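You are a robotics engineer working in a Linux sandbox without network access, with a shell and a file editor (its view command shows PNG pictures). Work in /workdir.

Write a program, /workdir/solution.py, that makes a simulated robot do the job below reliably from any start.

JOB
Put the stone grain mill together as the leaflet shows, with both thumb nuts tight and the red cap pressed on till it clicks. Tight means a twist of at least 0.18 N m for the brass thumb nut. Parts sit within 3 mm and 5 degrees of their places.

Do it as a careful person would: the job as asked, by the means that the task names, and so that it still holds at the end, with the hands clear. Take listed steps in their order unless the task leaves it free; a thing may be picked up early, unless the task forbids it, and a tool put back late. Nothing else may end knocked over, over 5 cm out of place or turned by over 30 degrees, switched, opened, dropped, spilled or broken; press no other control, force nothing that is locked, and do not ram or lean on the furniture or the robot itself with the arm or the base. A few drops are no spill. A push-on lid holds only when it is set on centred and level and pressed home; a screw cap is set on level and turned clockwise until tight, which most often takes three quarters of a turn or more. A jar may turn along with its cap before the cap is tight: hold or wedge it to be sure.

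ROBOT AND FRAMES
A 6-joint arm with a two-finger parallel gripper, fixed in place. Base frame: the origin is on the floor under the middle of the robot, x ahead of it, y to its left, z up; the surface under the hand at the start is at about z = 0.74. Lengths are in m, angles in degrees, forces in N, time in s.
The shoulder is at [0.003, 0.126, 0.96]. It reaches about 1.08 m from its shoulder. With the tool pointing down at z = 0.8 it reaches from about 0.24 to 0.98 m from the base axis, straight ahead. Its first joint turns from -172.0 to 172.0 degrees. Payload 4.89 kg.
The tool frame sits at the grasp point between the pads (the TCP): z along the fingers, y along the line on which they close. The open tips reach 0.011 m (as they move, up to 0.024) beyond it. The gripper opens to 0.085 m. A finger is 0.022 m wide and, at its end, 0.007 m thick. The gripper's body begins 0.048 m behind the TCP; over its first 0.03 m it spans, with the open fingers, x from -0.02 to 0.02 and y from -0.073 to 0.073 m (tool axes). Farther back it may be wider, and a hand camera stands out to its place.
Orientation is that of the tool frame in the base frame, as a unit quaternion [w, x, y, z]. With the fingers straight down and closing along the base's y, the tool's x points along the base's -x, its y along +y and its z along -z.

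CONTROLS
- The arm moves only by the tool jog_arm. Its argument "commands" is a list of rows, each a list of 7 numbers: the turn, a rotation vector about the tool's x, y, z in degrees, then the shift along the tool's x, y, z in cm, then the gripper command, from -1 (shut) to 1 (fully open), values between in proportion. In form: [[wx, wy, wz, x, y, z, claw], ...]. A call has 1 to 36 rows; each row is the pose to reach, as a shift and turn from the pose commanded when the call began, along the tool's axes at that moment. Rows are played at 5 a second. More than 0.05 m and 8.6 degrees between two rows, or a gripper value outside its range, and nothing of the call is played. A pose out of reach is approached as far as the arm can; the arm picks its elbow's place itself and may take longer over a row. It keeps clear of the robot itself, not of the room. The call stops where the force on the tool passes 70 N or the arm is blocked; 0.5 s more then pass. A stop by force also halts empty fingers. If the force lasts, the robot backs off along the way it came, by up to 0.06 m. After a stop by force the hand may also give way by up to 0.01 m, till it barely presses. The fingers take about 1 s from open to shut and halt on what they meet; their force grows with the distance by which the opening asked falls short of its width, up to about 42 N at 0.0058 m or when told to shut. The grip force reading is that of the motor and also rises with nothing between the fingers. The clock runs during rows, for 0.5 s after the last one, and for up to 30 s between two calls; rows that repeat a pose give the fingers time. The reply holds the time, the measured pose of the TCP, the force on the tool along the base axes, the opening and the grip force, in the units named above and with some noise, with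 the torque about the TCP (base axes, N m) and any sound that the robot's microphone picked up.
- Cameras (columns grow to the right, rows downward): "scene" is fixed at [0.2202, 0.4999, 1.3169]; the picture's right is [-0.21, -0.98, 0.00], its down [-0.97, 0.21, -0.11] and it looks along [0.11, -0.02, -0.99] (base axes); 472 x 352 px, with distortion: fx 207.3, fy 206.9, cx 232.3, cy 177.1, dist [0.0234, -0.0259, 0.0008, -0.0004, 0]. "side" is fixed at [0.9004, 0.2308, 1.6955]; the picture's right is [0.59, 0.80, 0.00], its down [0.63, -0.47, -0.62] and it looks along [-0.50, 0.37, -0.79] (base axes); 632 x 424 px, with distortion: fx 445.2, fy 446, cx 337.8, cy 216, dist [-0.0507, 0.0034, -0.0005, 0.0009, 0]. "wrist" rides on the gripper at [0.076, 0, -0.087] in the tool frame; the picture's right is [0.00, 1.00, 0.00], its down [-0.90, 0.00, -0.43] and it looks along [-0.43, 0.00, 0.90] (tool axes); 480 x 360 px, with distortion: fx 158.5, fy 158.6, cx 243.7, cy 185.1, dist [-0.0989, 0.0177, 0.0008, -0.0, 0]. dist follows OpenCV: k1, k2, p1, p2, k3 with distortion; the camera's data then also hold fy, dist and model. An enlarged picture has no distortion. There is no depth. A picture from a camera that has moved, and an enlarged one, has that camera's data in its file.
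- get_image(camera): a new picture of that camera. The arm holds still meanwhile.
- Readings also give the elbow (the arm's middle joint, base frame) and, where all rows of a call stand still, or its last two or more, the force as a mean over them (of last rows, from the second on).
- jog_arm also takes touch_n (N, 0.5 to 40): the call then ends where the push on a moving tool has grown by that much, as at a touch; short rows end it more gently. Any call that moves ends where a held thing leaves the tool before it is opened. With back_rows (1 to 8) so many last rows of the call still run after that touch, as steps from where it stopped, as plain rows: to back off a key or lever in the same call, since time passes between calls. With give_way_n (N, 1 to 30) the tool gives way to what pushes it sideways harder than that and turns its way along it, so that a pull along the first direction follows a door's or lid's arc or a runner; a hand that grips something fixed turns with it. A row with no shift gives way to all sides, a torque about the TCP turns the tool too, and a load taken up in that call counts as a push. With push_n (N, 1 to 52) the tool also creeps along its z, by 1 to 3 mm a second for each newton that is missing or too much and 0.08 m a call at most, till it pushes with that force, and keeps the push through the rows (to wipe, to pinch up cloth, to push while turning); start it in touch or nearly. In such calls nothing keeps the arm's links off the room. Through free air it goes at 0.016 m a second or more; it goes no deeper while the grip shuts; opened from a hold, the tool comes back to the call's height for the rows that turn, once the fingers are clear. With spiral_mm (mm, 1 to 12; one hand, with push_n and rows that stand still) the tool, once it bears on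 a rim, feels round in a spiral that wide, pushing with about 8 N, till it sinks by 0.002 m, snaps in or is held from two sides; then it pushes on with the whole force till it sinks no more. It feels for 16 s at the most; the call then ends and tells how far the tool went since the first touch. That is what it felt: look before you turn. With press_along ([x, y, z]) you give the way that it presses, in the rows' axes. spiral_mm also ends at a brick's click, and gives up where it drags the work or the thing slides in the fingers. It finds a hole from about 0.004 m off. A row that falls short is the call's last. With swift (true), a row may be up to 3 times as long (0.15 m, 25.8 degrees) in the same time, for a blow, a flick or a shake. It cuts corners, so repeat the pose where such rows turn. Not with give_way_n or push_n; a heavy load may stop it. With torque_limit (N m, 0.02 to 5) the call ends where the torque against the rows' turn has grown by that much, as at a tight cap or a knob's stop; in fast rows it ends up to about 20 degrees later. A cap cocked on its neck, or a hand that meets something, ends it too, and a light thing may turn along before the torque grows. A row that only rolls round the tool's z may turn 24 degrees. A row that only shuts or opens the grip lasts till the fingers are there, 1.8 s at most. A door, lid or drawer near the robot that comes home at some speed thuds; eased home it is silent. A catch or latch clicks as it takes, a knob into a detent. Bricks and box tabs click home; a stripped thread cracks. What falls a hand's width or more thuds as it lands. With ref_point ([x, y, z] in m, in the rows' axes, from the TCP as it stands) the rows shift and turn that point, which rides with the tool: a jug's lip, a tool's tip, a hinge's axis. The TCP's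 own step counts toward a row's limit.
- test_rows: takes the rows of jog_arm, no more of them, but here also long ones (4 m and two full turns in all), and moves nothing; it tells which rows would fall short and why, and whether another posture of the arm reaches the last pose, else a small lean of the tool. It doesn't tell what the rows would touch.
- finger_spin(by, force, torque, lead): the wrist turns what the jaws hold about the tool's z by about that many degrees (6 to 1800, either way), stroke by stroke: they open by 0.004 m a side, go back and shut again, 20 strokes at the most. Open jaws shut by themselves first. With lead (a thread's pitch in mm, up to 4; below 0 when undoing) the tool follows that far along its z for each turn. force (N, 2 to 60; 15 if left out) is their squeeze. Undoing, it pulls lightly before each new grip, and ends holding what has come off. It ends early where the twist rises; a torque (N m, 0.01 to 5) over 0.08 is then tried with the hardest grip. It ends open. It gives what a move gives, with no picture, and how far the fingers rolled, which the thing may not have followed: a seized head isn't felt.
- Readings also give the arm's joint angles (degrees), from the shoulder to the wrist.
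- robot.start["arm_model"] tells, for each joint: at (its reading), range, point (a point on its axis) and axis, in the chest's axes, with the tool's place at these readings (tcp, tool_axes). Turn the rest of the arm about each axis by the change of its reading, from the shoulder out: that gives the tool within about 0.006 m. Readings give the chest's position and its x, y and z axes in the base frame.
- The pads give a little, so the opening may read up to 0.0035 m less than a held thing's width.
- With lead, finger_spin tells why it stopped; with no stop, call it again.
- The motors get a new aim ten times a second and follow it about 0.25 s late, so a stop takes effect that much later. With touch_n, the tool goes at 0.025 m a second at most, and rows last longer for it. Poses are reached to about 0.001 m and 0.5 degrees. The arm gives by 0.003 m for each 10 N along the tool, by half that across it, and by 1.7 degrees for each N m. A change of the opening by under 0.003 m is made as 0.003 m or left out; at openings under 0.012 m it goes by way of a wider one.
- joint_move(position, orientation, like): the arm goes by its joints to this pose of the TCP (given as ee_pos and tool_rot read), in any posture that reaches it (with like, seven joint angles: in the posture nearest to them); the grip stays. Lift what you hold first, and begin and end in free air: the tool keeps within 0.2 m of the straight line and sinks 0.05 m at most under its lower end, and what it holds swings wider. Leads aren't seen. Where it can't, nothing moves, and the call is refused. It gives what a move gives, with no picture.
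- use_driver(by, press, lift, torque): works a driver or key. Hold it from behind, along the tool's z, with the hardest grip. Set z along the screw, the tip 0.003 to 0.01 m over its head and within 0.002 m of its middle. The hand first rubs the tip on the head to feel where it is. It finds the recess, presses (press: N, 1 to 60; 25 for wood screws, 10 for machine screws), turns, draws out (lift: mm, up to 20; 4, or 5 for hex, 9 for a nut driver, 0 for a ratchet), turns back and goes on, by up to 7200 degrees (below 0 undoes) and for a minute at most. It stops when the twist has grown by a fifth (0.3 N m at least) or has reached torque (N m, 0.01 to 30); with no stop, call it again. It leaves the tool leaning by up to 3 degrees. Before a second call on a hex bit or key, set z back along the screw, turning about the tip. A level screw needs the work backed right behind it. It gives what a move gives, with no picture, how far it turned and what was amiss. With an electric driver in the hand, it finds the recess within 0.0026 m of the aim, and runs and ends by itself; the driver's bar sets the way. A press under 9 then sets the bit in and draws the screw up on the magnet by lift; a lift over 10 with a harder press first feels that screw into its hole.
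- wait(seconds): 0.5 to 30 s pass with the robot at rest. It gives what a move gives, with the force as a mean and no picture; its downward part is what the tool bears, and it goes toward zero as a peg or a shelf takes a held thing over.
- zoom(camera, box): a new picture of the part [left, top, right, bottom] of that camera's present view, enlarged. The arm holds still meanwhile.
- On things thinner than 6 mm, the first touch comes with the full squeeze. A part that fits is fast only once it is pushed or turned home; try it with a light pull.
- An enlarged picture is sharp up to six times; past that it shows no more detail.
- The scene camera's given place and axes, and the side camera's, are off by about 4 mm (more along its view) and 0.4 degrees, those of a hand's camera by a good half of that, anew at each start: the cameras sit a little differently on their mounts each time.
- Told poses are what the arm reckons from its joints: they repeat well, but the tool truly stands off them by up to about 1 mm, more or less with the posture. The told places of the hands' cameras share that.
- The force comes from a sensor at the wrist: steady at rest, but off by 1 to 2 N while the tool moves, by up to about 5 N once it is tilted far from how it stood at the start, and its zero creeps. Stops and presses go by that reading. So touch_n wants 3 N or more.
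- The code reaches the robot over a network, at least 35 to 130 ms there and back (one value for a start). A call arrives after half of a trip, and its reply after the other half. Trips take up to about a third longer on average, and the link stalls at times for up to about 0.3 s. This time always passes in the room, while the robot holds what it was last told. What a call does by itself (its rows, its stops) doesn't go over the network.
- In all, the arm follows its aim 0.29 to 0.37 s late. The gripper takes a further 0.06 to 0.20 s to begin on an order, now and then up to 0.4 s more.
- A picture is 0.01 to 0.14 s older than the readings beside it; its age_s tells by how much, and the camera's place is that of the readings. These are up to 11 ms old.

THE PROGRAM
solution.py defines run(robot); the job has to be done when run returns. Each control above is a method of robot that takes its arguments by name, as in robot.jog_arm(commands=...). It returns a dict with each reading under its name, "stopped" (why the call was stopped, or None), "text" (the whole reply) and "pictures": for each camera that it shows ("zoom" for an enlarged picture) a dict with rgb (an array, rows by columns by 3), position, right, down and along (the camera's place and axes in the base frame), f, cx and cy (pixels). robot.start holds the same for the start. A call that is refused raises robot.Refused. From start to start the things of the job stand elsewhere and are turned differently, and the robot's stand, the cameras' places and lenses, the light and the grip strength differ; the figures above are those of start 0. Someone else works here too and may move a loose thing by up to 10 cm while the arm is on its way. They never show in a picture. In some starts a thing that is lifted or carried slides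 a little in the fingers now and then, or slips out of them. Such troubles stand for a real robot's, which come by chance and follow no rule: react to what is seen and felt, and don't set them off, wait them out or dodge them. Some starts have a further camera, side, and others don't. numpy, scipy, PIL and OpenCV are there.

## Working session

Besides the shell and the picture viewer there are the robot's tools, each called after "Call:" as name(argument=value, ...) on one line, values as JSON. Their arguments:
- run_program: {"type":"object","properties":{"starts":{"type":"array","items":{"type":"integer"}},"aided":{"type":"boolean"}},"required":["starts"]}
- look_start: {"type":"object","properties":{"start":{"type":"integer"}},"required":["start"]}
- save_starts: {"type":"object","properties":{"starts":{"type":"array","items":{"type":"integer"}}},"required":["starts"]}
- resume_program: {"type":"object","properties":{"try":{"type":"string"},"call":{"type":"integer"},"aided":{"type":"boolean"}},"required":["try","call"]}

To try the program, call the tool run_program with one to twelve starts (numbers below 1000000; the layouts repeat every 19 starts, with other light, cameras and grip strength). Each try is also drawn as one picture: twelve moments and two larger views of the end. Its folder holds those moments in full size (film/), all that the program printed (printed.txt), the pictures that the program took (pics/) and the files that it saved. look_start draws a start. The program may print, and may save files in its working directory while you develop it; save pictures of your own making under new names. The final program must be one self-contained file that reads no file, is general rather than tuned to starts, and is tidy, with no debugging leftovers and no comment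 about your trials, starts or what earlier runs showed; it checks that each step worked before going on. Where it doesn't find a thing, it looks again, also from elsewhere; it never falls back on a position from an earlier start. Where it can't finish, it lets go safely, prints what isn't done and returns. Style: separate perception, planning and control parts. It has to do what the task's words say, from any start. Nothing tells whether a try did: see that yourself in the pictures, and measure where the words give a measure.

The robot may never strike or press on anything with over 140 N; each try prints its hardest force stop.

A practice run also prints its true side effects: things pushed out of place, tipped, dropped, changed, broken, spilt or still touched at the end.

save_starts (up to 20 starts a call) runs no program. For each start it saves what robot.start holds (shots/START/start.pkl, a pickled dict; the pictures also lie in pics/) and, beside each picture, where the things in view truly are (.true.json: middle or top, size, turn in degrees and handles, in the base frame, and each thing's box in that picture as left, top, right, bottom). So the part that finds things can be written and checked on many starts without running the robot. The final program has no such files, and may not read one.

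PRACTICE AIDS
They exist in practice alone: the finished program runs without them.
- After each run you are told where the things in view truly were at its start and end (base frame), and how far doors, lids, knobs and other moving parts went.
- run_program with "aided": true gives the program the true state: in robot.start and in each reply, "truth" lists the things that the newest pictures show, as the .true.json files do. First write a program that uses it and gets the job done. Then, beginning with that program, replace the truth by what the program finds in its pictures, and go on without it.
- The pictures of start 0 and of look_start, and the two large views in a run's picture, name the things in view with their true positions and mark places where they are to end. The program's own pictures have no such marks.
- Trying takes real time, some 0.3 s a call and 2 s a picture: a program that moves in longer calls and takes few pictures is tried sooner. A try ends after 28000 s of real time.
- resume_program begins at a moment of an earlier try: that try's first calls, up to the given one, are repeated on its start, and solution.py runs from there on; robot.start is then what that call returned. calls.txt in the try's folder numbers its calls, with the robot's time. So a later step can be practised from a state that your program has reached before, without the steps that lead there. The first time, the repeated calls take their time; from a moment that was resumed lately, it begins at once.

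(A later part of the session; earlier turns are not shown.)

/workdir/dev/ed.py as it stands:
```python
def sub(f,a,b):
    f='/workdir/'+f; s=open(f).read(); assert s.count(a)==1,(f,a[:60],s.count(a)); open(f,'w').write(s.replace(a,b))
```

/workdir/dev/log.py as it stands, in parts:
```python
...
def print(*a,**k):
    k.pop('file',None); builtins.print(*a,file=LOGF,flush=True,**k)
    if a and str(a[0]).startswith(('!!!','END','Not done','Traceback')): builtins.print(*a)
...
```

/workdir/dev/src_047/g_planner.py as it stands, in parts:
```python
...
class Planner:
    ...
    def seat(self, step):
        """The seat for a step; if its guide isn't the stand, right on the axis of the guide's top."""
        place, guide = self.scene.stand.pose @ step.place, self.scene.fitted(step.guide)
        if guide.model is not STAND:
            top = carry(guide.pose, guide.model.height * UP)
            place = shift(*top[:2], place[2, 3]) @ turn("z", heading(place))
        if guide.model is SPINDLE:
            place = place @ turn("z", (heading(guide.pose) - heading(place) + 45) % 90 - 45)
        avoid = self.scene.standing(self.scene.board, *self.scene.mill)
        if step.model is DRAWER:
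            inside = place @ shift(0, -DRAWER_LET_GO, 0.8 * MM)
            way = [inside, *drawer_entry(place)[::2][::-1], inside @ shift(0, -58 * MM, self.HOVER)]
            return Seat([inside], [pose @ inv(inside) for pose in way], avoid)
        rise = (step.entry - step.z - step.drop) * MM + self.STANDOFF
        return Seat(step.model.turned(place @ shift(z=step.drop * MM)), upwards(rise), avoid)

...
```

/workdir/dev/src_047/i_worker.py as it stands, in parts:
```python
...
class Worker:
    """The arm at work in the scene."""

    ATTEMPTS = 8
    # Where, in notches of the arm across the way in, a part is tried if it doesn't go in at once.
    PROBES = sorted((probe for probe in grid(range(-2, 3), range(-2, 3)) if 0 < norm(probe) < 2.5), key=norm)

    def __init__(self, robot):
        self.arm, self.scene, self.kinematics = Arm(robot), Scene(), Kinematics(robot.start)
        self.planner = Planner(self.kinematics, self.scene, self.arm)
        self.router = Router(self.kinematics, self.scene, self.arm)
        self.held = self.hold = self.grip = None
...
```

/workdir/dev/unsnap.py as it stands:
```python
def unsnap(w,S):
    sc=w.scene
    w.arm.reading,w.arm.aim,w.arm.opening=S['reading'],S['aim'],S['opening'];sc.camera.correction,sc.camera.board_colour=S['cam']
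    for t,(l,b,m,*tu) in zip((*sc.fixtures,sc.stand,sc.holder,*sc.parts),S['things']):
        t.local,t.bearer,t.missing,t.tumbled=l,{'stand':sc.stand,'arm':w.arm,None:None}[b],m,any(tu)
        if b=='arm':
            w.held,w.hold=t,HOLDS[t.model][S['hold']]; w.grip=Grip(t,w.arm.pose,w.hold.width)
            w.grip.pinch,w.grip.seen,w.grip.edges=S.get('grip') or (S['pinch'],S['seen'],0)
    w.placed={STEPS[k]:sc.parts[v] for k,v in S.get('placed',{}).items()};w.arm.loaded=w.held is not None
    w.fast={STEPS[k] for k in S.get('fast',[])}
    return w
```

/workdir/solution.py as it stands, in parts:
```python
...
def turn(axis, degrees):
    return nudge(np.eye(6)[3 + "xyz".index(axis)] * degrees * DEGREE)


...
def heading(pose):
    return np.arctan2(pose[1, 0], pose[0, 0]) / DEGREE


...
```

```bash
cd /workdir; sed -n 262,330p runs/048_start222/log.txt | cut -c1-200; grep -n "runner" runs/048_start232/log.txt | cut -c1-200; grep -n "see spindle" runs/048_start232/log.txt | cut -c1-200
```

```text
    see stand #461 e0.69 p0.69 s0.74 d[-0.01 -0.28  0.33 -0.02  0.04  0.11]
    see white ring #461 e0.83 p0.43 s0.79 d[ 0.45 -0.32  1.66 -1.1   0.27  2.07]
  INSPECT white ring [ 0.42  0.42  1.66 -0.28 -1.1   0.43]
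  TRUE white spacer ring [ 0.  0. 78.] foot 74 yaw 284.0 tilt 0 | stand [0.332, 0.534, 0.851] -178.0
do ['runner stone'] #461 t=1086
    see stand #467 e0.68 p0.69 s0.89 d[-0.01  0.24  0.31  0.07 -0.01 -0.11]
    see spindle #467 e0.65 p0.85 s0.76 d[ 0.17  0.1  -0.05  0.16 -0.27 -4.25]
pick ['runner stone'] #467 t=1093
    see runner stone #472 e0.68 p0.51 s0.95 d[-0.41  0.12  1.17 -0.28  0.03  0.36]
    see runner stone #472 e0.59 p0.50 s0.94 d[ 0.03 -0.04  0.16 -0.15 -0.02  1.66]
    see runner stone #472 e0.55 p0.49 s0.93 d[-0.02 -0.02  0.31 -0.24  0.06  1.47]
    see runner stone #472 e0.54 p0.51 s0.92 d[-0.01 -0.02  0.18 -0.13  0.11 -0.41]
    see runner stone #472 e0.54 p0.49 s0.92 d[-0.01 -0.05  0.31 -0.23  0.11  2.05]
    see runner stone #472 e0.61 p0.51 s0.91 d[-0.03 -0.01  0.28 -0.17  0.07 -1.8 ]
    see runner stone #472 e0.63 p0.51 s0.91 d[-0.05 -0.02  0.19 -0.07 -0.04 -1.15]
    see runner stone #472 e0.58 p0.50 s0.91 d[-0.03 -0.02  0.33  0.    0.2  -1.9 ]
    see runner stone #472 e0.55 p0.51 s0.92 d[-0.05 -0.01  0.29  0.19  0.19  0.25]
    see runner stone #472 e0.52 p0.51 s0.92 d[-0.04  0.04  0.21  0.07  0.11  0.43]
    see runner stone #472 e0.55 p0.50 s0.93 d[-0.03  0.01  0.2   0.17  0.02 -1.75]
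    see runner stone #472 e0.58 p0.49 s0.94 d[-0.02  0.04  0.26  0.15  0.08 -1.99]
    see runner stone #481 e0.71 p0.41 s0.48 d[-0.19 -0.23 -0.72  0.17 -0.07  0.09]
    in hand  d [ 0.32  0.22  0.07  0.18 -0.08  0.08] true-believed [ 0.38 -0.16  0.74] tilt 0/0.1
  held runner stone hold 2 w 30.1 lean 32 F [-0.55  0.28 -2.19]
place ['runner stone'] #482 t=1122
    review stand e0.51 p0.62 s0.39
    see runner stone #485 e0.72 p0.53 s0.48 d[-0.1   0.07  1.2   0.29  0.07  0.01]
    see runner stone #485 e0.73 p0.56 s0.48 d[ 0.04  0.01  0.02  0.16 -0.12 -0.23]
    in hand  d [-0.05  0.05 -0.08 -0.05  0.05  0.08] true-believed [ 0.96 -0.58  1.  ] tilt 0/0.2
  trim err [-0.14 -0.04 -0.19] [-0.19  0.04 -0.2 ]
    #488 jog_ar [5] touch at[ -0.53   0.09 210.31] F=[-0.7  0.8 -2.3] T=[-0.1  -0.07  0.08] w=30.1 
    see runner stone #489 e0.73 p0.49 s0.48 d[-0.08 -0.02  1.04  0.2   0.13 -0.08]
    see runner stone #489 e0.73 p0.52 s0.48 d[-0.04 -0.01  0.   -0.    0.19 -0.08]
    in hand  d [ 0.02  0.01 -0.06 -0.1  -0.04  0.05] true-believed [ 0.12 -0.11  1.28] tilt 0/0.4
    #491 jog_ar [5] touch at[ -1.19  -0.28 210.37] F=[-0.9  0.5 -2.5] T=[-0.07 -0.1   0.08] w=30.1 
    #494 jog_ar [5] touch at[-0.05  1.12 83.37] F=[-0.8  1.6 -2.5] T=[-0.08 -0.07  0.08] w=30.1 
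  LOWER runner stone gap 0.4 in stand [-0.05  1.12 83.37] yaw 174.0 tilt 0.4 F [-0.8  1.6 -2.5]
inspect ['runner stone'] #496 t=1157
    see stand #501 e0.68 p0.59 s0.31 d[ 0.59 -0.57  0.4  -0.01  0.01  0.21]
    see runner stone #501 e0.70 p0.55 s0.89 d[ 0.71 -0.77 -0.7   0.45  0.04 -0.09]
  INSPECT runner stone [-0.63  0.72 -0.69 -0.45 -0.02 -6.08]
  TRUE round runner stone [-1.  1. 99.] foot 83 yaw 174.0 tilt 0 | stand [0.332, 0.534, 0.851] -178.0
do ['casing'] #501 t=1161
    see stand #507 e0.70 p0.73 s0.88 d[ 0.12 -0.17  0.3  -0.04 -0.04 -0.15]
pick ['casing'] #507 t=1172
    see casing #511 e0.69 p0.47 s0.76 d[-0.34  0.08  0.35  0.26  0.09  2.23]
    see casing #520 e0.74 p0.26 s0.31 d[-1.78  0.39  0.09  0.92  2.62 -0.1 ]
    in hand  d [-0.61  0.41 -0.13  1.02 -1.21  0.45] true-believed [ 0.37 -0.23  0.64] tilt 0/1.6
  held casing hold 0 w 9.9 lean 48 F [-0.17 -1.48  0.86]
place ['casing'] #521 t=1202
    review stand e0.54 p0.58 s0.26
    see casing #524 e0.77 p0.31 s0.30 d[-0.4   0.28  0.52 -0.08  1.46 -0.03]
    see casing #524 e0.77 p0.31 s0.30 d[-0.11 -0.   -0.02  0.02  0.07 -0.04]
    in hand  d [ 0.06 -0.02 -0.16  0.23 -0.59 -0.03] true-believed [ 0.07 -0.45 -0.16] tilt 2/0.9
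  trim err [-0.35  0.13  0.18] [-0.13  0.17  0.07]
    #531 jog_ar [5] touch at[-0.02  0.57 63.28] F=[-0.9 -1.   2.1] T=[0.34 0.1  0.17] w=9.6 
  LOWER casing gap 1.2 in stand [ 0.15  0.44 63.25] yaw 139.7 tilt 0.1 F [-0.9 -1.   2.1]
inspect ['casing'] #533 t=1237
    see stand #538 e0.69 p0.64 s0.69 d[-0.18  0.21  0.52 -0.02 -0.06  0.12]
    see casing #538 e0.78 p0.41 s0.75 d[-0.33  0.94 -0.   -0.    0.01 -0.14]
  INSPECT casing [-0.35 -0.93 -0.   -0.   -0.01 -0.39]
  TRUE beech casing [-1.  0. 91.] foot 62 yaw 261.0 tilt 0 | stand [0.332, 0.534, 0.851] -178.0
do ['hopper'] #538 t=1241
    see stand #544 e0.67 p0.69 s0.76 d[ 0.03  0.13  0.92 -0.04 -0.08 -0.09]
    see casing #544 e0.85 p0.37 s0.54 d[-0.12  0.87  0.27  0.02  0.01  0.  ]
pick ['hopper'] #544 t=1251
    see hopper #548 e0.76 p0.90 s0.68 d[-0.62 -0.24  0.11  0.14  0.04 -6.76]
    see hopper #557 e0.76 p0.88 s0.43 d[ 0.96  0.4  -0.38  1.01 -0.02  0.11]
    in hand  d [ 0.47  0.17 -0.09  0.93  0.25 -0.41] true-believed [ 0.18 -0.93  0.44] tilt 0/0.9
  held hopper hold 0 w 4.5 lean 40 F [-0.47 -0.51 -0.68]
178:do ['runner stone'] #355 t=826
181:pick ['runner stone'] #361 t=834
182:    see runner stone #366 e0.63 p0.42 s0.95 d[ 0.77 -0.98  0.88  0.21 -0.08  0.37]
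183:    see runner stone #366 e0.53 p0.41 s0.94 d[-0.06  0.11  0.1  -0.31 -0.07  0.18]
184:    see runner stone #366 e0.48 p0.41 s0.92 d[-0.01  0.04  0.09 -0.06  0.03  1.17]
185:    see runner stone #366 e0.48 p0.41 s0.92 d[ 0.06  0.05  0.13 -0.22 -0.1  -0.46]
186:    see runner stone #366 e0.49 p0.41 s0.91 d[ 0.04  0.1   0.06 -0.11  0.18  2.46]
187:    see runner stone #366 e0.55 p0.40 s0.91 d[ 0.11  0.07  0.07 -0.36  0.31 -1.78]
188:    see runner stone #366 e0.57 p0.40 s0.91 d[ 0.07 -0.    0.19 -0.02  0.01 -0.22]
189:    see runner stone #366 e0.54 p0.40 s0.91 d[ 0.11  0.03  0.09 -0.1   0.36 -2.06]
190:    see runner stone #366 e0.48 p0.40 s0.91 d[0.12 0.   0.08 0.08 0.29 2.44]
191:    see runner stone #366 e0.47 p0.40 s0.92 d[ 0.07 -0.03  0.1   0.05  0.17  0.36]
192:    see runner stone #366 e0.50 p0.41 s0.93 d[ 0.03 -0.03 -0.08  0.02  0.23 -1.68]
193:    see runner stone #366 e0.54 p0.40 s0.94 d[ 0.08 -0.07  0.18  0.13  0.13 -2.15]
194:    see runner stone #375 e0.65 p0.24 s0.48 d[-0.13 -0.15 -0.25  0.07 -0.32 -0.25]
196:  held runner stone hold 2 w 30.1 lean 32 F [-0.14 -0.81 -1.02]
197:place ['runner stone'] #376 t=863
199:!!! FORCED DROP runner stone [ -45.29 -119.22  219.38]
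202:do ['runner stone'] #379 t=870
203:find_missing ['runner stone'] #379
204:   runner stone found [334.94 472.42  13.67] yaw 143.3 tilt 1.1 cpu 25 [([0.335, 0.473, 0.768], 0)]
207:pick ['runner stone'] #392 t=916
208:    see runner stone #397 e0.67 p0.49 s0.95 d[ 0.52 -0.79  1.83 -0.63  0.52 -0.32]
209:    see runner stone #397 e0.57 p0.48 s0.93 d[-0.03  0.1   0.39 -0.08  0.4   1.7 ]
210:    see runner stone #397 e0.54 p0.48 s0.92 d[ 0.    0.06  0.34 -0.03  0.36  1.44]
211:    see runner stone #397 e0.52 p0.48 s0.92 d[ 0.04  0.06  0.34  0.04  0.23 -0.54]
212:    see runner stone #397 e0.53 p0.48 s0.91 d[0.02 0.09 0.33 0.23 0.38 2.33]
213:    see runner stone #397 e0.58 p0.47 s0.91 d[ 0.07  0.04  0.39  0.24  0.28 -1.71]
214:    see runner stone #397 e0.59 p0.47 s0.91 d[ 0.07  0.03  0.38  0.2   0.16 -1.89]
215:    see runner stone #397 e0.56 p0.48 s0.91 d[ 0.07  0.    0.37  0.32  0.15 -1.8 ]
216:    see runner stone #397 e0.53 p0.47 s0.92 d[ 0.1   0.    0.38  0.46 -0.01  2.22]
217:    see runner stone #397 e0.51 p0.47 s0.92 d[ 0.07 -0.04  0.39  0.29 -0.08  0.35]
218:    see runner stone #397 e0.53 p0.49 s0.93 d[ 0.04 -0.05  0.32  0.28 -0.11 -2.36]
219:    see runner stone #397 e0.56 p0.48 s0.94 d[ 0.07 -0.07  0.42  0.23 -0.3  -2.38]
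221:    see runner stone #404 e0.67 p0.45 s0.48 d[-0.09  0.07 -0.71  0.28 -0.09 -0.12]
223:  held runner stone hold 2 w 30.1 lean 32 F [-0.41 -0.61 -1.86]
224:place ['runner stone'] #405 t=945
226:    see runner stone #409 e0.71 p0.68 s0.47 d[-0.12  0.21 -0.8   0.24 -0.03 -0.  ]
227:    see runner stone #409 e0.71 p0.67 s0.47 d[-0.13  0.1  -0.01  0.09 -0.05  0.01]
231:    see runner stone #415 e0.72 p0.63 s0.47 d[-0.06  0.03 -0.75 -0.09  0.21  0.05]
232:    see runner stone #415 e0.72 p0.63 s0.47 d[-0.02 -0.04 -0.03 -0.15  0.08  0.02]
235:  LOWER runner stone gap -0.8 in stand [-1.01 -0.21 82.19] yaw -174.9 tilt 0.2 F [-0.45 -2.14  3.12]
236:inspect ['runner stone'] #420 t=988
238:    see runner stone #425 e0.69 p0.58 s0.86 d[ 0.65 -0.02 -1.53  0.6  -0.6  -0.5 ]
239:  INSPECT runner stone [-0.81 -0.22 -1.53 -0.63  0.57  4.56]
240:  TRUE round runner stone [-1.1  0.9 99. ] foot 83 yaw 185.0 tilt 0 | stand [0.482, 0.404, 0.851] -97.0
120:    see spindle #263 e0.55 p0.95 s0.84 d[ 0.74  1.45 -0.12  0.22 -0.22 -2.75]
121:    see spindle #263 e0.52 p0.94 s0.85 d[ -0.07   0.66   0.25   0.11   0.01 -12.53]
122:    see spindle #263 e0.42 p0.94 s0.84 d[  0.51   0.09  -0.32   0.17   0.03 -17.74]
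123:    see spindle #263 e0.48 p0.95 s0.84 d[ 0.06 -0.18 -0.06 -0.11 -0.03 22.61]
124:    see spindle #273 e0.68 p0.89 s0.34 d[ 1.59  0.15 -0.72 -0.04 -0.13  0.98]
138:    see spindle #294 e0.57 p0.98 s0.83 d[ 0.61  0.06 -0.25  0.04  0.01  3.19]
139:    see spindle #294 e0.52 p0.98 s0.83 d[ -0.02  -0.05  -0.19  -0.05  -0.04 -22.04]
140:    see spindle #294 e0.41 p0.97 s0.84 d[-0.7   0.03 -0.83  0.15 -0.31 19.89]
141:    see spindle #294 e0.50 p0.98 s0.85 d[-0.41  0.75 -0.09  0.13  0.31  6.13]
142:    see spindle #294 e0.41 p0.28 s0.63 d[ 0.01  1.12  0.08 -0.06  0.2  -0.49]
143:    see spindle #304 e0.68 p0.91 s0.39 d[ 1.03  0.15 -1.02 -0.06  0.13  0.17]
148:    see spindle #309 e0.66 p0.92 s0.40 d[ 1.19 -0.06 -2.38 -0.09  0.69  0.39]
149:    see spindle #309 e0.66 p0.92 s0.40 d[-0.08 -0.07 -0.16 -0.07  0.27  0.26]
155:    see spindle #320 e0.57 p0.89 s0.77 d[-0.19 -0.09  0.1  -0.09 -0.15 -0.21]
160:    see spindle #326 e0.59 p0.94 s0.79 d[-0.08  0.01 -0.35 -0.06 -0.05 -0.85]
180:    see spindle #361 e0.63 p0.88 s0.78 d[-0.11  0.44 -0.08  0.37  0.14  2.25]
206:    see spindle #392 e0.60 p0.93 s0.73 d[ 0.2   0.51 -0.66  0.07 -0.03  3.47]
477:    see spindle #834 e0.69 p0.60 s0.32 d[ 0.14 -0.37  0.34 -0.15  0.24 -1.64]
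499:    see spindle #871 e0.70 p0.57 s0.25 d[ 0.13 -0.22  0.1  -0.15 -0.17  0.52]
```

```bash
cd /workdir; for d in runs/038_* runs/039_* runs/043_* runs/046_* runs/040_* runs/041_*; do [ -f $d/log.txt ] && echo $d $(grep -h "INSPECT runner\|INSPECT crank" $d/log.txt 2>/dev/null | sed 's/  INSPECT//' | awk '{print $1,$NF,$(NF-1)}' | tr '\n' ' ') $(grep -h "TRUE black crank" $d/log.txt | sed 's/.*yaw/yaw/; s/tilt.*//'); done; cat src/b_shapes.py | sed -n 100,212p
```

```text
runs/038_start142 runner 1.53] 0.11 crank 0.21] 2.01 yaw 0.0
runs/038_start143 runner ] -0.4 crank -1.21] 1.64 yaw -1.0
runs/038_start145 runner -1.83] 0.12 crank -0.57] 1.6 yaw 0.0
runs/038_start150 runner 0.89] 0.11 crank 0.94] 2.06 yaw 1.0
runs/038_start153 runner -0.48] 0.32 crank -1.11] 1.18 yaw -1.0
runs/038_start154 runner -0.34] 0.45 crank -0.44] 1.32 yaw 0.0
runs/038_start155 runner -0.46] -0. crank -0.52] 0.95 yaw -1.0
runs/038_start156 runner 1.78] 0.19 crank 1.74] 1.29 yaw 1.0
runs/038_start157 runner ] 0.9 crank 1.47] 1.36 yaw 2.0
runs/038_start158 runner -0.65] 0.04 crank 0.16] 2.01 yaw 0.0
runs/038_start159 runner 0.15] -0.32 crank 0.42] 1.64 yaw 1.0
runs/038_start160 runner 1.31] -0.31 crank ] 1.2 yaw 2.0
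runs/039_start161 runner -1.52] 0.18 crank -1.28] 1.88 yaw -1.0
runs/039_start162 runner -0.27] 0.17 crank -0.31] 2.11 yaw 0.0
runs/039_start163 runner -1.23] -0.3 crank -0.78] 1.9 yaw -1.0
runs/039_start164 runner -2.54] 0.24 crank -1.84] 2.09 yaw -2.0
runs/039_start165 runner -0.53] 0.32 crank -0.01] 1.74 yaw 0.0
runs/039_start166 runner -0.39] 0.07 crank ] -0.3 yaw 0.0
runs/039_start167 runner 0.28] 0.25 crank 0.31] 1.21 yaw 0.0
runs/039_start168 runner -0.24] 0.39 crank -0.02] 1.47 yaw 0.0
runs/039_start170 runner -0.99] -0.05 crank -0.59] 1.55 yaw 0.0
runs/039_start171 runner -0.41] -0.03 crank -0.09] 2.13 yaw 0.0
runs/039_start172 runner -0.67] 0.25 crank -1.06] 1.81 yaw -1.0
runs/039_start173 runner ] 0.3 crank -0.32] 1.34 yaw 0.0
runs/043_start201
runs/043_start202 runner -1.74] 0.6 crank ] -2. yaw -2.0
runs/043_start203 runner -1.33] 0.24 crank -0.64] 1.97 yaw 0.0
runs/043_start204 runner -1.73] 0.57 crank -0.47] 2.15 yaw -1.0
runs/043_start205 runner -0.34] 0.24 crank 0.37] 1.29 yaw 0.0
runs/043_start206 runner 0.07] 0.51 crank 0.45] 1.69 yaw 0.0
runs/043_start207 runner -1.51] -0.2 crank -1.38] 1.19 yaw 359.0
runs/043_start208 runner 0.88] -0.02 crank 1.49] 2.13 yaw 2.0
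runs/043_start209 runner -0.14] 0.06 crank 0.02] 2.12 yaw 0.0
runs/043_start210 runner -2.06] 0.24 crank ] -0.8 yaw -1.0
runs/043_start211
runs/043_start212 runner -4.18] -0.05 crank -3.87] 1.23 yaw -4.0
runs/046_start213
runs/046_start214
runs/046_start215
runs/046_start216
runs/046_start217
runs/046_start218
runs/046_start219
runs/046_start220
runs/040_start174 runner 0.12] 0.29 crank 0.04] 1.94 yaw 0.0
runs/040_start175 runner ] -0.3 crank -2.75] 2.14 yaw -2.0
runs/040_start176 runner -1.11] -0.01 crank -1.61] 2.46 yaw -2.0
runs/040_start177 runner ] 0.4 crank 0.21] 1.91 yaw 0.0
runs/040_start178 runner 0.26] -0.61 crank 0.71] 2.14 yaw 1.0
runs/040_start179 runner 1.57] -0.1 crank 1.49] 2.01 yaw 2.0
runs/040_start180 runner -0.38] 0.55 crank 0.37] 2. yaw 1.0
runs/040_start181 runner 0.83] 0.04 crank -0.11] 1.6 yaw 1.0
runs/040_start182 runner -2.05] 0.08 crank -0.98] 1.74 yaw -1.0
runs/040_start183 runner 1.16] -0.08
runs/040_start184 runner -4.28] -0.18 crank -2.44] 2.04 yaw -2.0
runs/040_start185 runner 2.27] 0.04 crank 1.88] 2.04 yaw 2.0
runs/041_start183 crank ] 0.5 yaw 0.0
        """All poses in which the shape lies just as in the given one."""
        return [pose @ way_up @ turn("z", angle) for way_up in ((SAME, self.flip) if self.reversible else (SAME,))
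                for angle in range(0, 360, self.period or step)]


def turned_part(name, z, outer, inner, bevel, paint, neck=0):
    """A tube with bevelled ends, which may stand on a narrower neck; a long neck may touch the ground as it lies."""
    foot, top = z
    solids = [Round((foot, top - bevel), outer, inner, paint=paint),
              Round((top - bevel, top), (outer, outer - bevel), (inner, inner + bevel), paint=paint)]
    edges = [circle(outer - bevel, top), circle(outer, top - bevel), circle(inner + bevel, top),
             circle(inner, top - bevel), circle(outer, foot + bevel)]
    underside, rests = [circle(outer - bevel, foot), circle(inner + bevel, 0)], [SAME, lying(outer)]
    if neck:
        solids.append(Round((0, foot), neck, inner, paint=paint))
        edges.append(circle(neck, bevel))
        underside += [circle(neck - bevel, 0), circle(neck, foot)]
        rests.append(lying(top, 180))
    if 2 * foot > top:
        rests.append(lying(neck - bevel / 2, np.arctan2(foot, outer - neck) / DEGREE))
    return Model(name, solids, edges, range(0, len(solids), 2), 0, rests, underside, reversible=not neck)


TABLE_HEIGHT = 0.74
POSTS = (68, -68)
PLATE, SHOULDER, POST_TOP = 61, 121, 198
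KNOB_AXIS = shift(z=18.5 * MM) @ turn("x", 90)
CRANK_KNOB = shift(89 * MM)
SHEET = turn("x", 60)

BOARD = Model("board", [Block((-419, 419), (-169, 169), (-12, -2), paint="board")],
              rectangle((-419, 419), (-169, 169), 0), period=180)
LEAFLET = Model("leaflet",
                [Block((-210, 210), (0, 297), (-4, 0), SHEET, "paper"), Block((-210, 210), (0, 195), (-4, 0))],
                rectangle((-210, 210), (0, 297), 0, at=SHEET))
# The table top, and the space beside and behind the board that is left to other things.
TABLE = Model("table", [Block((-900, 900), (-200, 460), (-60, -13)), Block((-900, 900), (450, 500), (0, 900)),
                        Block((-900, -500), (-200, 460), (-11, 110)), Block((520, 900), (-200, 460), (-11, 70)),
                        Block((-900, -280), (240, 460), (-11, 110))], [])
CORRIDOR = Model("way of the flour catcher", [Block((-65, 65), (-200, -70), (0, 100))], [])
HOLDER = Model("holder", [Block((-27, 163), (-28, 28), (0, 20), paint="beech")],
               [*rectangle((-27, 163), (-28, 28), 20, 3), circle(7.8, 20), circle(12, 20, 56.2)])
STAND = Model(
    "stand",
    [*[Round(z, radius, at=shift(x * MM)) for x in POSTS
       for z, radius in (((PLATE, SHOULDER), 8.9), ((SHOULDER, POST_TOP - 1), 4))],
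     Block((-85, 85), (-70, 70), (46, PLATE), paint="beech"), Block((-85, 85), (-70, 70), (0, 6.4)),
     Block((-83, -35.1), (-68.2, 68.2), (0, 46)), Block((35.1, 83), (-68.2, 68.2), (0, 46)),
     Block((-36, 36), (19, 68.2), (0, 46)), Round((PLATE, PLATE + 3.5), 53.9, 50.3),
     Block((-10, 10), (30.5, 36), (PLATE, PLATE + 4)), Block((-10, 10), (-36, -30.5), (PLATE, PLATE + 4))],
    [*rectangle((-85, 85), (-70, 70), PLATE, 6), circle(10.3, PLATE), circle(53.9, PLATE), circle(50.3, PLATE),
     circle(3.9, PLATE, 22, -31.55), circle(3.9, PLATE, -22, -31.55),
     *[circle(radius, z, x) for x in POSTS for radius, z in ((8.9, SHOULDER), (3, POST_TOP))],
     *[line((x, -68.2, 6.4), (x, -68.2, 46)) for x in (35.1, -35.1)],
     *[line((-35, -70, z), (35, -70, z)) for z in (6.4, 46)]],
    flanks=range(4))
DRAWER = Model(
    "flour catcher",
    [Round((53.6, 62), 9.2, at=KNOB_AXIS, paint="brass"), Round((43, 53.6), 5, at=KNOB_AXIS),
     Block((-33.7, 33.7), (-43.2, 43.2), (0, 3), paint="beech"),
     *[Block((side * 30.3, side * 33.7), (-43.2, 43.2), (0, 36)) for side in (1, -1)],
     *[Block((-33.7, 33.7), (side * 39.8, side * 43.2), (0, 36)) for side in (1, -1)]],
    [*rectangle((-33.7, 33.7), (-43.2, 43.2), 36, 3), *rectangle((-30.3, 30.3), (-39.8, 39.8), 36, 1),
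     *rectangle((-33.7, 33.7), (-43.2, 43.2), 0, 3), circle(9.2, 53.6, at=KNOB_AXIS), circle(9.2, 61.4, at=KNOB_AXIS)],
    flanks=(0, 1))
BUSH = turned_part("bronze bush", (14, 26), 14, 7.2, 1, "bronze", neck=9.9)
BED = Model(
    "bed stone",
    [Round((0, 20), 29.8, 14.6, paint="stone"), *[Round((0, 20), 5.8, at=turn("z", angle) @ shift(30 * MM))
                                                  for side in (0, 180) for angle in range(side - 48, side + 49, 12)]],
    [circle(14.6, 20), *[edge for z in (0, 20) for side in (1, -1) for edge in
                         (circle(35.8, z, arc=(side * 90 + 36, side * 90 + 144)),
                          line((-19, side * 29.8, z), (19, side * 29.8, z)))]],
    period=180)
SPINDLE = Model(
    "spindle",
    [Round((159, 167), 3.5), Round((0, 26), 7), Block((-4.9, 4.9), (-4.9, 4.9), (26, 159), paint="mirror")],
    [circle(2.7, 168), circle(3.5, 167.2), *square(4, 159), *square(4.9, 158), *square(4.9, 27.6),
     circle(6, 27), circle(7, 26), circle(7, 1),
     *[line((x, y, z), (x, y, z + 64)) for x in (4.85, -4.85) for y in (4.85, -4.85) for z in (29, 93)]],
    flanks=(0, 1), period=90, rests=(SAME, lying(7, 91), lying(7, 70), lying(5.5, 50), lying(62, 110)))
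RING = turned_part("white ring", (0, 9), 12.5, 7.5, 0.85, "white")
RUNNER = Model("runner stone", [Round((0, 18), 35.8, 5.2, paint="stone"), Round((18, 32.3), 14.4, 5.2, paint="steel")],
               [circle(35.8, 18), circle(35.8, 0), circle(14.4, 32.3), *square(5.15, 32.3),
                circle(3.8, 18, 19.4), circle(3.8, 18, -19.4)], flanks=(0, 1), period=180)
CASING = Model("casing", [Round((0, 58), 49, 40.5, paint="beech")],
               [circle(48.9, 56.4), circle(40.3, 56.6), circle(48.9, 1.5)],
               flanks=(0,), period=0, rests=(SAME, lying(49)), underside=[circle(40.3, 1.4)], reversible=True)
HOPPER = Model("hopper",
               [Round((35, 52.3), 49, 48, paint="copper"), Round((9, 35), (22, 49), (21, 48), paint="copper"),
                Round((6, 8.5), 48.9, 21), Round((0, 6), 40, 38)],
               [circle(49.05, 51.8), circle(48.3, 36.3), circle(49.05, 31.6), circle(49.1, 9), circle(20.7, 7)],
               flanks=(0,), period=0, rests=(SAME, lying(49)))
SLEEVE = turned_part("sleeve", (0, 50), 8.9, 4.4, 0.8, "black")
BRIDGE = Model("bridge bar", [Block((-83, 83), (-14, 14), (0, 12), paint="walnut")],
               [*rectangle((-83, 83), (-14, 14), 11.5, 4), *rectangle((-83, 83), (-14, 14), 0.5, 4),
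                *[circle(4.75, 11.6, x) for x in POSTS], circle(8.5, 11.6)], period=180)
NUT = turned_part("thumb nut", (4, 15), 13.8, 4.2, 0.85, "brass", neck=9)
CRANK = Model(
    "crank",
    [Round((0, 28), 11.4, 5.2, paint="black"), Round((27, 34), (7, 12.6), at=CRANK_KNOB),
     Round((34, 62), 12.6, at=CRANK_KNOB, paint="beech"), Round((62, 69.5), (12.6, 7), at=CRANK_KNOB, paint="beech"),
     Block((9, 99.4), (-7.85, 7.85), (21.2, 26.9), paint="black")],
    [circle(11.4, 0), circle(11.4, 27.8, arc=(40, 320)), *square(5.2, 27.8), *square(5.2, 0),
     circle(7, 69.4, 89), circle(12.6, 62, 89),
     *[line((13, y, z), (97, y, z)) for y in (7.85, -7.85) for z in (21.2, 26.9)],
     *[line((99.4, -6, z), (99.4, 6, z)) for z in (21.2, 26.9)]],
    flanks=range(4), rests=(SAME, lying(11.1, 87.4), lying(11.1, -87.4)))
CAP = Model("red cap", [Round((0, 13), 12, paint="red"), Round((13, 15.1), (12, 10), paint="red")],
            [circle(12, 13), circle(10, 15.1), circle(12, 0.8)], flanks=(0,), period=0,
            rests=(SAME, lying(12), lying(15, 180)), underside=[circle(11.2, 0), circle(3.8, 0)])
```

```bash
cd /workdir; cat runs/0{38,39,40,43,46,48}_*/log.txt | grep "TRUE steel spindle" | sed 's/.*yaw \([-0-9.]*\).*/\1/' | python3 -c "
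import sys,collections
print(collections.Counter(round((float(l)+45)%90-45) for l in sys.stdin))"
python3 - <<'E'
exec(open('/workdir/dev/ed.py').read())
sub('src/g_planner.py','''            place = place @ turn("z", (heading(guide.pose) - heading(place) + 45) % 90 - 45)
''','''            # A spindle that is only a little askew is turned true by the square hole that goes over it.
            askew = (heading(guide.pose) - heading(place) + 45) % 90 - 45
            place = place @ turn("z", askew - np.clip(askew, -7, 7))
''')
sub('src/i_worker.py','ATTEMPTS = 8','ATTEMPTS = 12')
E
cat dev/build.sh; dev/build.sh dev/log.py; wc -l solution.py; cat dev/x13.py
```

```text
Counter({0: 41, -1: 11, 1: 10, -2: 1})
#!/bin/bash
# usage: build.sh [extra dev files...]
cd /workdir; cat src/*.py "$@" > solution.py; python3 -c "import ast;ast.parse(open('solution.py').read())"; wc -l solution.py
2592 solution.py
2592 solution.py

# forced drops while carrying
RNG=[];PLAN={};LEFT=[None]
_g=Worker.grasp
def g_(w,thing,seat):
    _g(w,thing,seat)
    if not RNG:
        RNG.append(np.random.default_rng(int(w.arm.robot.start['pictures']['wrist']['rgb'].sum())))
        for i in RNG[0].choice(15,5,replace=False,p=np.array([1,3,1,3,2,1,1,1,2,2,2,2,2,3,2])/28): PLAN[w.scene.parts[i]]=int(RNG[0].integers(3,17))
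    LEFT[0]=PLAN.pop(thing,None)
Worker.grasp=g_
_f=Arm.follow
def f_(a,poses,rest=2,**guard):
    if a.loaded and LEFT[0] is not None and len(poses):
        if len(poses)<LEFT[0]: LEFT[0]-=len(poses)
        else:
            k=LEFT[0]; LEFT[0]=None
            rows=[a._row(p) for p in poses[:k]]; a.opening=min(W.hold.width+12*MM,OPEN)
            rows+=[a._row(p) for p in (poses+poses[-1:]*3)[k:k+3]]
            a.loaded=False; a.reading=a._call('jog_arm',commands=rows); a.aim=a.pose
            print('!!! FORCED DROP',W.held.model.name,(inv(W.scene.stand.pose)@W.held.pose)[:3,3]*1e3)
            raise Dropped('forced')
    return _f(a,poses,rest,**guard)
Arm.follow=f_
```

```bash
cd /workdir; cat src/0_head.py src/h_arm.py; cat dev/resume.py
```

```text
"""Puts the stone grain mill together, step by step as its leaflet shows."""
from collections import defaultdict, namedtuple
from functools import cached_property, lru_cache

import cv2
import numpy as np
from numpy.linalg import inv, norm
from scipy.ndimage import gaussian_filter1d
from scipy.spatial.transform import Rotation



# ======================================================================================
# Control: the arm and its camera
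# ======================================================================================

class Setback(Exception):
    """Something didn't work, though it may on another try."""


class Dropped(Setback):
    """The held part has left the fingers."""


class Bumped(Setback):
    """The arm has met something on its way."""


class Arm:
    """Follows poses. It keeps the latest readings, the pose last commanded and the opening last asked."""

    # The smallest shift and turn that the arm makes along and about the tool's axes.
    NOTCH, TURN_NOTCH = 0.78 * MM, 0.45 * DEGREE

    def __init__(self, robot):
        self.robot, self.reading = robot, robot.start
        self.aim, self.opening, self.loaded, self.clicked = self.pose, OPEN, False, False
        self.lens = robot.start["pictures"]["wrist"]
        self.mount = inv(self.pose) @ camera_pose(self.lens)

    @property
    def pose(self):
        pose = shift(*self.reading["ee_pos"])
        pose[:3, :3] = Rotation.from_quat(np.roll(self.reading["tool_rot"], -1)).as_matrix()
        return pose

    @property
    def width(self):
        return self.reading["grip_width"]

    @property
    def force(self):
        return np.array(self.reading.get("mean force", self.reading["ft_force"]))

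    def _call(self, control, **arguments):
        try:
            return getattr(self.robot, control)(**arguments)
        except self.robot.Refused as refusal:
            raise Setback(f"the robot refused a call: {refusal}") from refusal

    def _row(self, pose):
        step = step_between(self.aim, pose)
        return [*(step[3:] / DEGREE).tolist(), *(step[:3] * 100).tolist(), float(2 * self.opening / OPEN - 1)]

    def follow(self, poses, rest=2, **guard):
        """Move through the poses and rest there for some rows; False if the move was stopped on the way."""
        for first in range(0, len(poses), 36 - rest):
            rows = poses[first:first + 36 - rest]
            rows += rows[-1:] * (rest if first + len(rows) == len(poses) else 0)
            self.reading = self._call("jog_arm", commands=[self._row(pose) for pose in rows], **guard)
            self.clicked |= any(sound in self.reading["text"] for sound in ("click", "snap"))
            stop = self.reading["stopped"] or ""
            arrived = not stop and norm((self.pose - rows[-1])[:3, 3]) < 0.02
            self.aim = rows[-1] if arrived else self.pose
            if self.loaded and ("left the tool" in stop or self.width < 1.5 * MM):
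                raise Dropped("the part has slipped out of the fingers")
            if not arrived:
                return False
        return True

    def glide(self, goal, gap=0.03, **options):
        return self.follow(straight(self.aim, goal, gap), **options)

    def slide(self, offset, gap=15 * MM, **options):
        return self.glide(shift(*offset) @ self.aim, gap, **options)

    def trim(self, goal, point):
        """From very near the goal, bring a point that rides with the tool as close to its place as the arm can."""
        for may_turn in (True, False, False):
            turning = np.round(step_between(self.pose, goal)[3:] / self.TURN_NOTCH) * self.TURN_NOTCH * may_turn
            miss = carry(inv(self.pose) @ goal, point) - carry(nudge([0, 0, 0, *turning]), point)
            step = np.r_[np.round(miss / self.NOTCH) * self.NOTCH, turning]
            if not step.any():
                break
            self.follow([self.aim @ nudge(step)])
        self.aim = self.pose

    def set_opening(self, opening):
        if opening != self.opening:
            self.opening, self.loaded = opening, False
            self.follow([self.aim], rest=4)

    def spin(self, **turning):
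        """Turn what is between the fingers, stroke by stroke; why that ended early, if it did."""
        self.reading = self._call("finger_spin", **turning)
        self.aim, self.opening = self.pose, min(self.width, OPEN)
        return self.reading["stopped"]

    def picture(self, point, radius):
        """An enlarged picture from the hand's camera that takes in a ball around the point."""
        x, y, depth = carry(inv(self.pose @ self.mount), point)
        half = max(radius / max(depth, 0.03), 0.19) * np.array([4 / 3, 1])
        corners = np.array([x, y]) / max(depth, 0.03) + [-half, half]
        squares = np.minimum(np.sum(corners ** 2, axis=1, keepdims=True), 4)
        corners *= 1 + self.lens["dist"][0] * squares + self.lens["dist"][1] * squares ** 2
        low, high = corners * self.lens["f"] + [self.lens["cx"], self.lens["cy"]]
        size = np.array(self.lens["rgb"].shape[1::-1])
        span = np.minimum(high - low, size)
        low = np.clip(low, 0, size - span)
        box = np.r_[low, low + span].astype(int).tolist()
        picture = self._call("zoom", camera="wrist", box=box)["pictures"]["zoom"]
        # The camera's place is reckoned from the TCP's, so that the two agree in every posture.
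        return {**picture, "position": self.pose[:3, 3] - camera_pose(picture)[:3, :3] @ inv(self.mount)[:3, 3]}
#!/usr/bin/env python3
# usage: resume.py RUN N [experiment.py]  -> solution.py that carries on from the state logged at call N
import sys,pickle,base64,glob,subprocess
run,n=sys.argv[1],int(sys.argv[2])
D=pickle.load(open(glob.glob(f'/workdir/runs/{run}*/dbg.pkl')[0],'rb'))
print(sorted(k for k in D['states'] if k!='end') if n not in D['states'] else 'ok')
import numpy as np
st={k:v for k,v in D['start'].items() if k not in('pictures','truth')}
w=dict(D['start']['pictures']['wrist']); shape=w.pop('rgb').shape
blob=base64.b64encode(pickle.dumps((st,w,shape,D['states'][n],n)))
open('/tmp/res.py','w').write(f'''
import base64
ST,WR,SHAPE,S0,N0=pickle.loads(base64.b64decode({blob!r}))
def todo(w): return STEPS[max([STEPS.index(k) for k in w.placed],default=0):] if not w.held else [k for k in STEPS if k not in w.placed]
def experiment(w):
    for st in todo(w): w.persist(w.do,st)
def _run(spy):
    now=spy.start; spy.start={{**ST,'pictures':{{'wrist':{{**WR,'rgb':np.zeros(SHAPE,'u1')}}}}}}; spy.n=N0
    if 'truth' in now: spy.start['truth']=now['truth']
    experiment(unsnap(Assembler(spy),S0))
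''')
subprocess.run(['dev/build.sh','dev/log.py','dev/unsnap.py','/tmp/res.py',*sys.argv[3:]],cwd='/workdir')
```

```bash
cd /workdir; python3 dev/resume.py 048_start222 461
```

```text
2613 solution.py
ok
```

Call:
resume_program(try="048_start222", call=461, aided=true)

```text
start 222: the program ran to its end; ended at 2184 s after 452 calls; force stops 0; side effects: none; picture: runs/049_start222/film.png
truly, at the start (base frame, m): beech mill stand middle [0.332, 0.534, 0.851], turned -178.0 degrees; bronze bush middle [0.266, 0.425, 0.765], turned -85.0 degrees; flat-sided bed stone middle [-0.021, 0.366, 0.762], turned -155.0 degrees; steel spindle middle [-0.008, 0.62, 0.84], turned 0.0 degrees; white spacer ring middle [0.049, 0.366, 0.756], turned -89.0 degrees; round runner stone middle [0.09, 0.505, 0.768], turned 0.0 degrees; beech casing middle [0.671, 0.587, 0.781], turned 93.0 degrees; copper hopper middle [0.678, 0.378, 0.778], turned 81.0 degrees; dark bridge bar middle [0.59, 0.485, 0.758], turned 0.0 degrees; black crank middle [0.144, 0.666, 0.758], turned -9.0 degrees; flour catcher middle [0.158, 0.341, 0.77], turned -101.0 degrees; black sleeve middle [0.525, 0.572, 0.777], turned -106.0 degrees; black sleeve middle [0.277, 0.353, 0.777], turned -64.0 degrees; brass thumb nut middle [0.357, 0.411, 0.759], turned 81.0 degrees; brass thumb nut middle [0.566, 0.396, 0.759], turned -179.0 degrees; red spindle cap middle [0.501, 0.405, 0.759], turned -176.0 degrees
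truly, at the end (base frame, m): beech mill stand middle [0.332, 0.534, 0.851], turned -178.0 degrees; bronze bush middle [0.332, 0.534, 0.813], turned -18.0 degrees; flat-sided bed stone middle [0.332, 0.533, 0.824], turned -178.0 degrees; steel spindle middle [0.332, 0.534, 0.89], turned 93.0 degrees; white spacer ring middle [0.332, 0.534, 0.83], turned 106.0 degrees; round runner stone middle [0.333, 0.534, 0.851], turned 3.0 degrees; beech casing middle [0.333, 0.535, 0.843], turned 90.0 degrees; copper hopper middle [0.334, 0.536, 0.892], turned 79.0 degrees; dark bridge bar middle [0.333, 0.534, 0.93], turned 2.0 degrees; black crank middle [0.286, 0.532, 0.969], turned -177.0 degrees; flour catcher middle [0.331, 0.569, 0.778], turned -178.0 degrees; black sleeve middle [0.265, 0.531, 0.899], turned -107.0 degrees; black sleeve middle [0.4, 0.537, 0.899], turned -64.0 degrees; brass thumb nut middle [0.4, 0.537, 0.943], turned 50.0 degrees; brass thumb nut middle [0.264, 0.531, 0.943], turned 160.0 degrees; red spindle cap middle [0.332, 0.534, 0.973], turned -177.0 degrees
END real 827 s, cpu 72, sim 2184 s, calls 913
```

```bash
cd /workdir; awk 'length>120' src/*.py; dev/build.sh; rm -rf dev/src_049; cp -r src dev/src_049; grep -n "truth\|open(\|pickle\|import " solution.py; grep -n "print(" solution.py
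```

```text
2473 solution.py
2:from collections import defaultdict, namedtuple
3:from functools import cached_property, lru_cache
5:import cv2
6:import numpy as np
7:from numpy.linalg import inv, norm
8:from scipy.ndimage import gaussian_filter1d
9:from scipy.spatial.transform import Rotation
1979:                    print(f"Trying again: {self.setback}.")
2465:            print(f"Not done: {', '.join(step.model.name for step in steps)}; {setback}.")
2469:            print(f"Not done: drawing the hand back; {setback}.")
```

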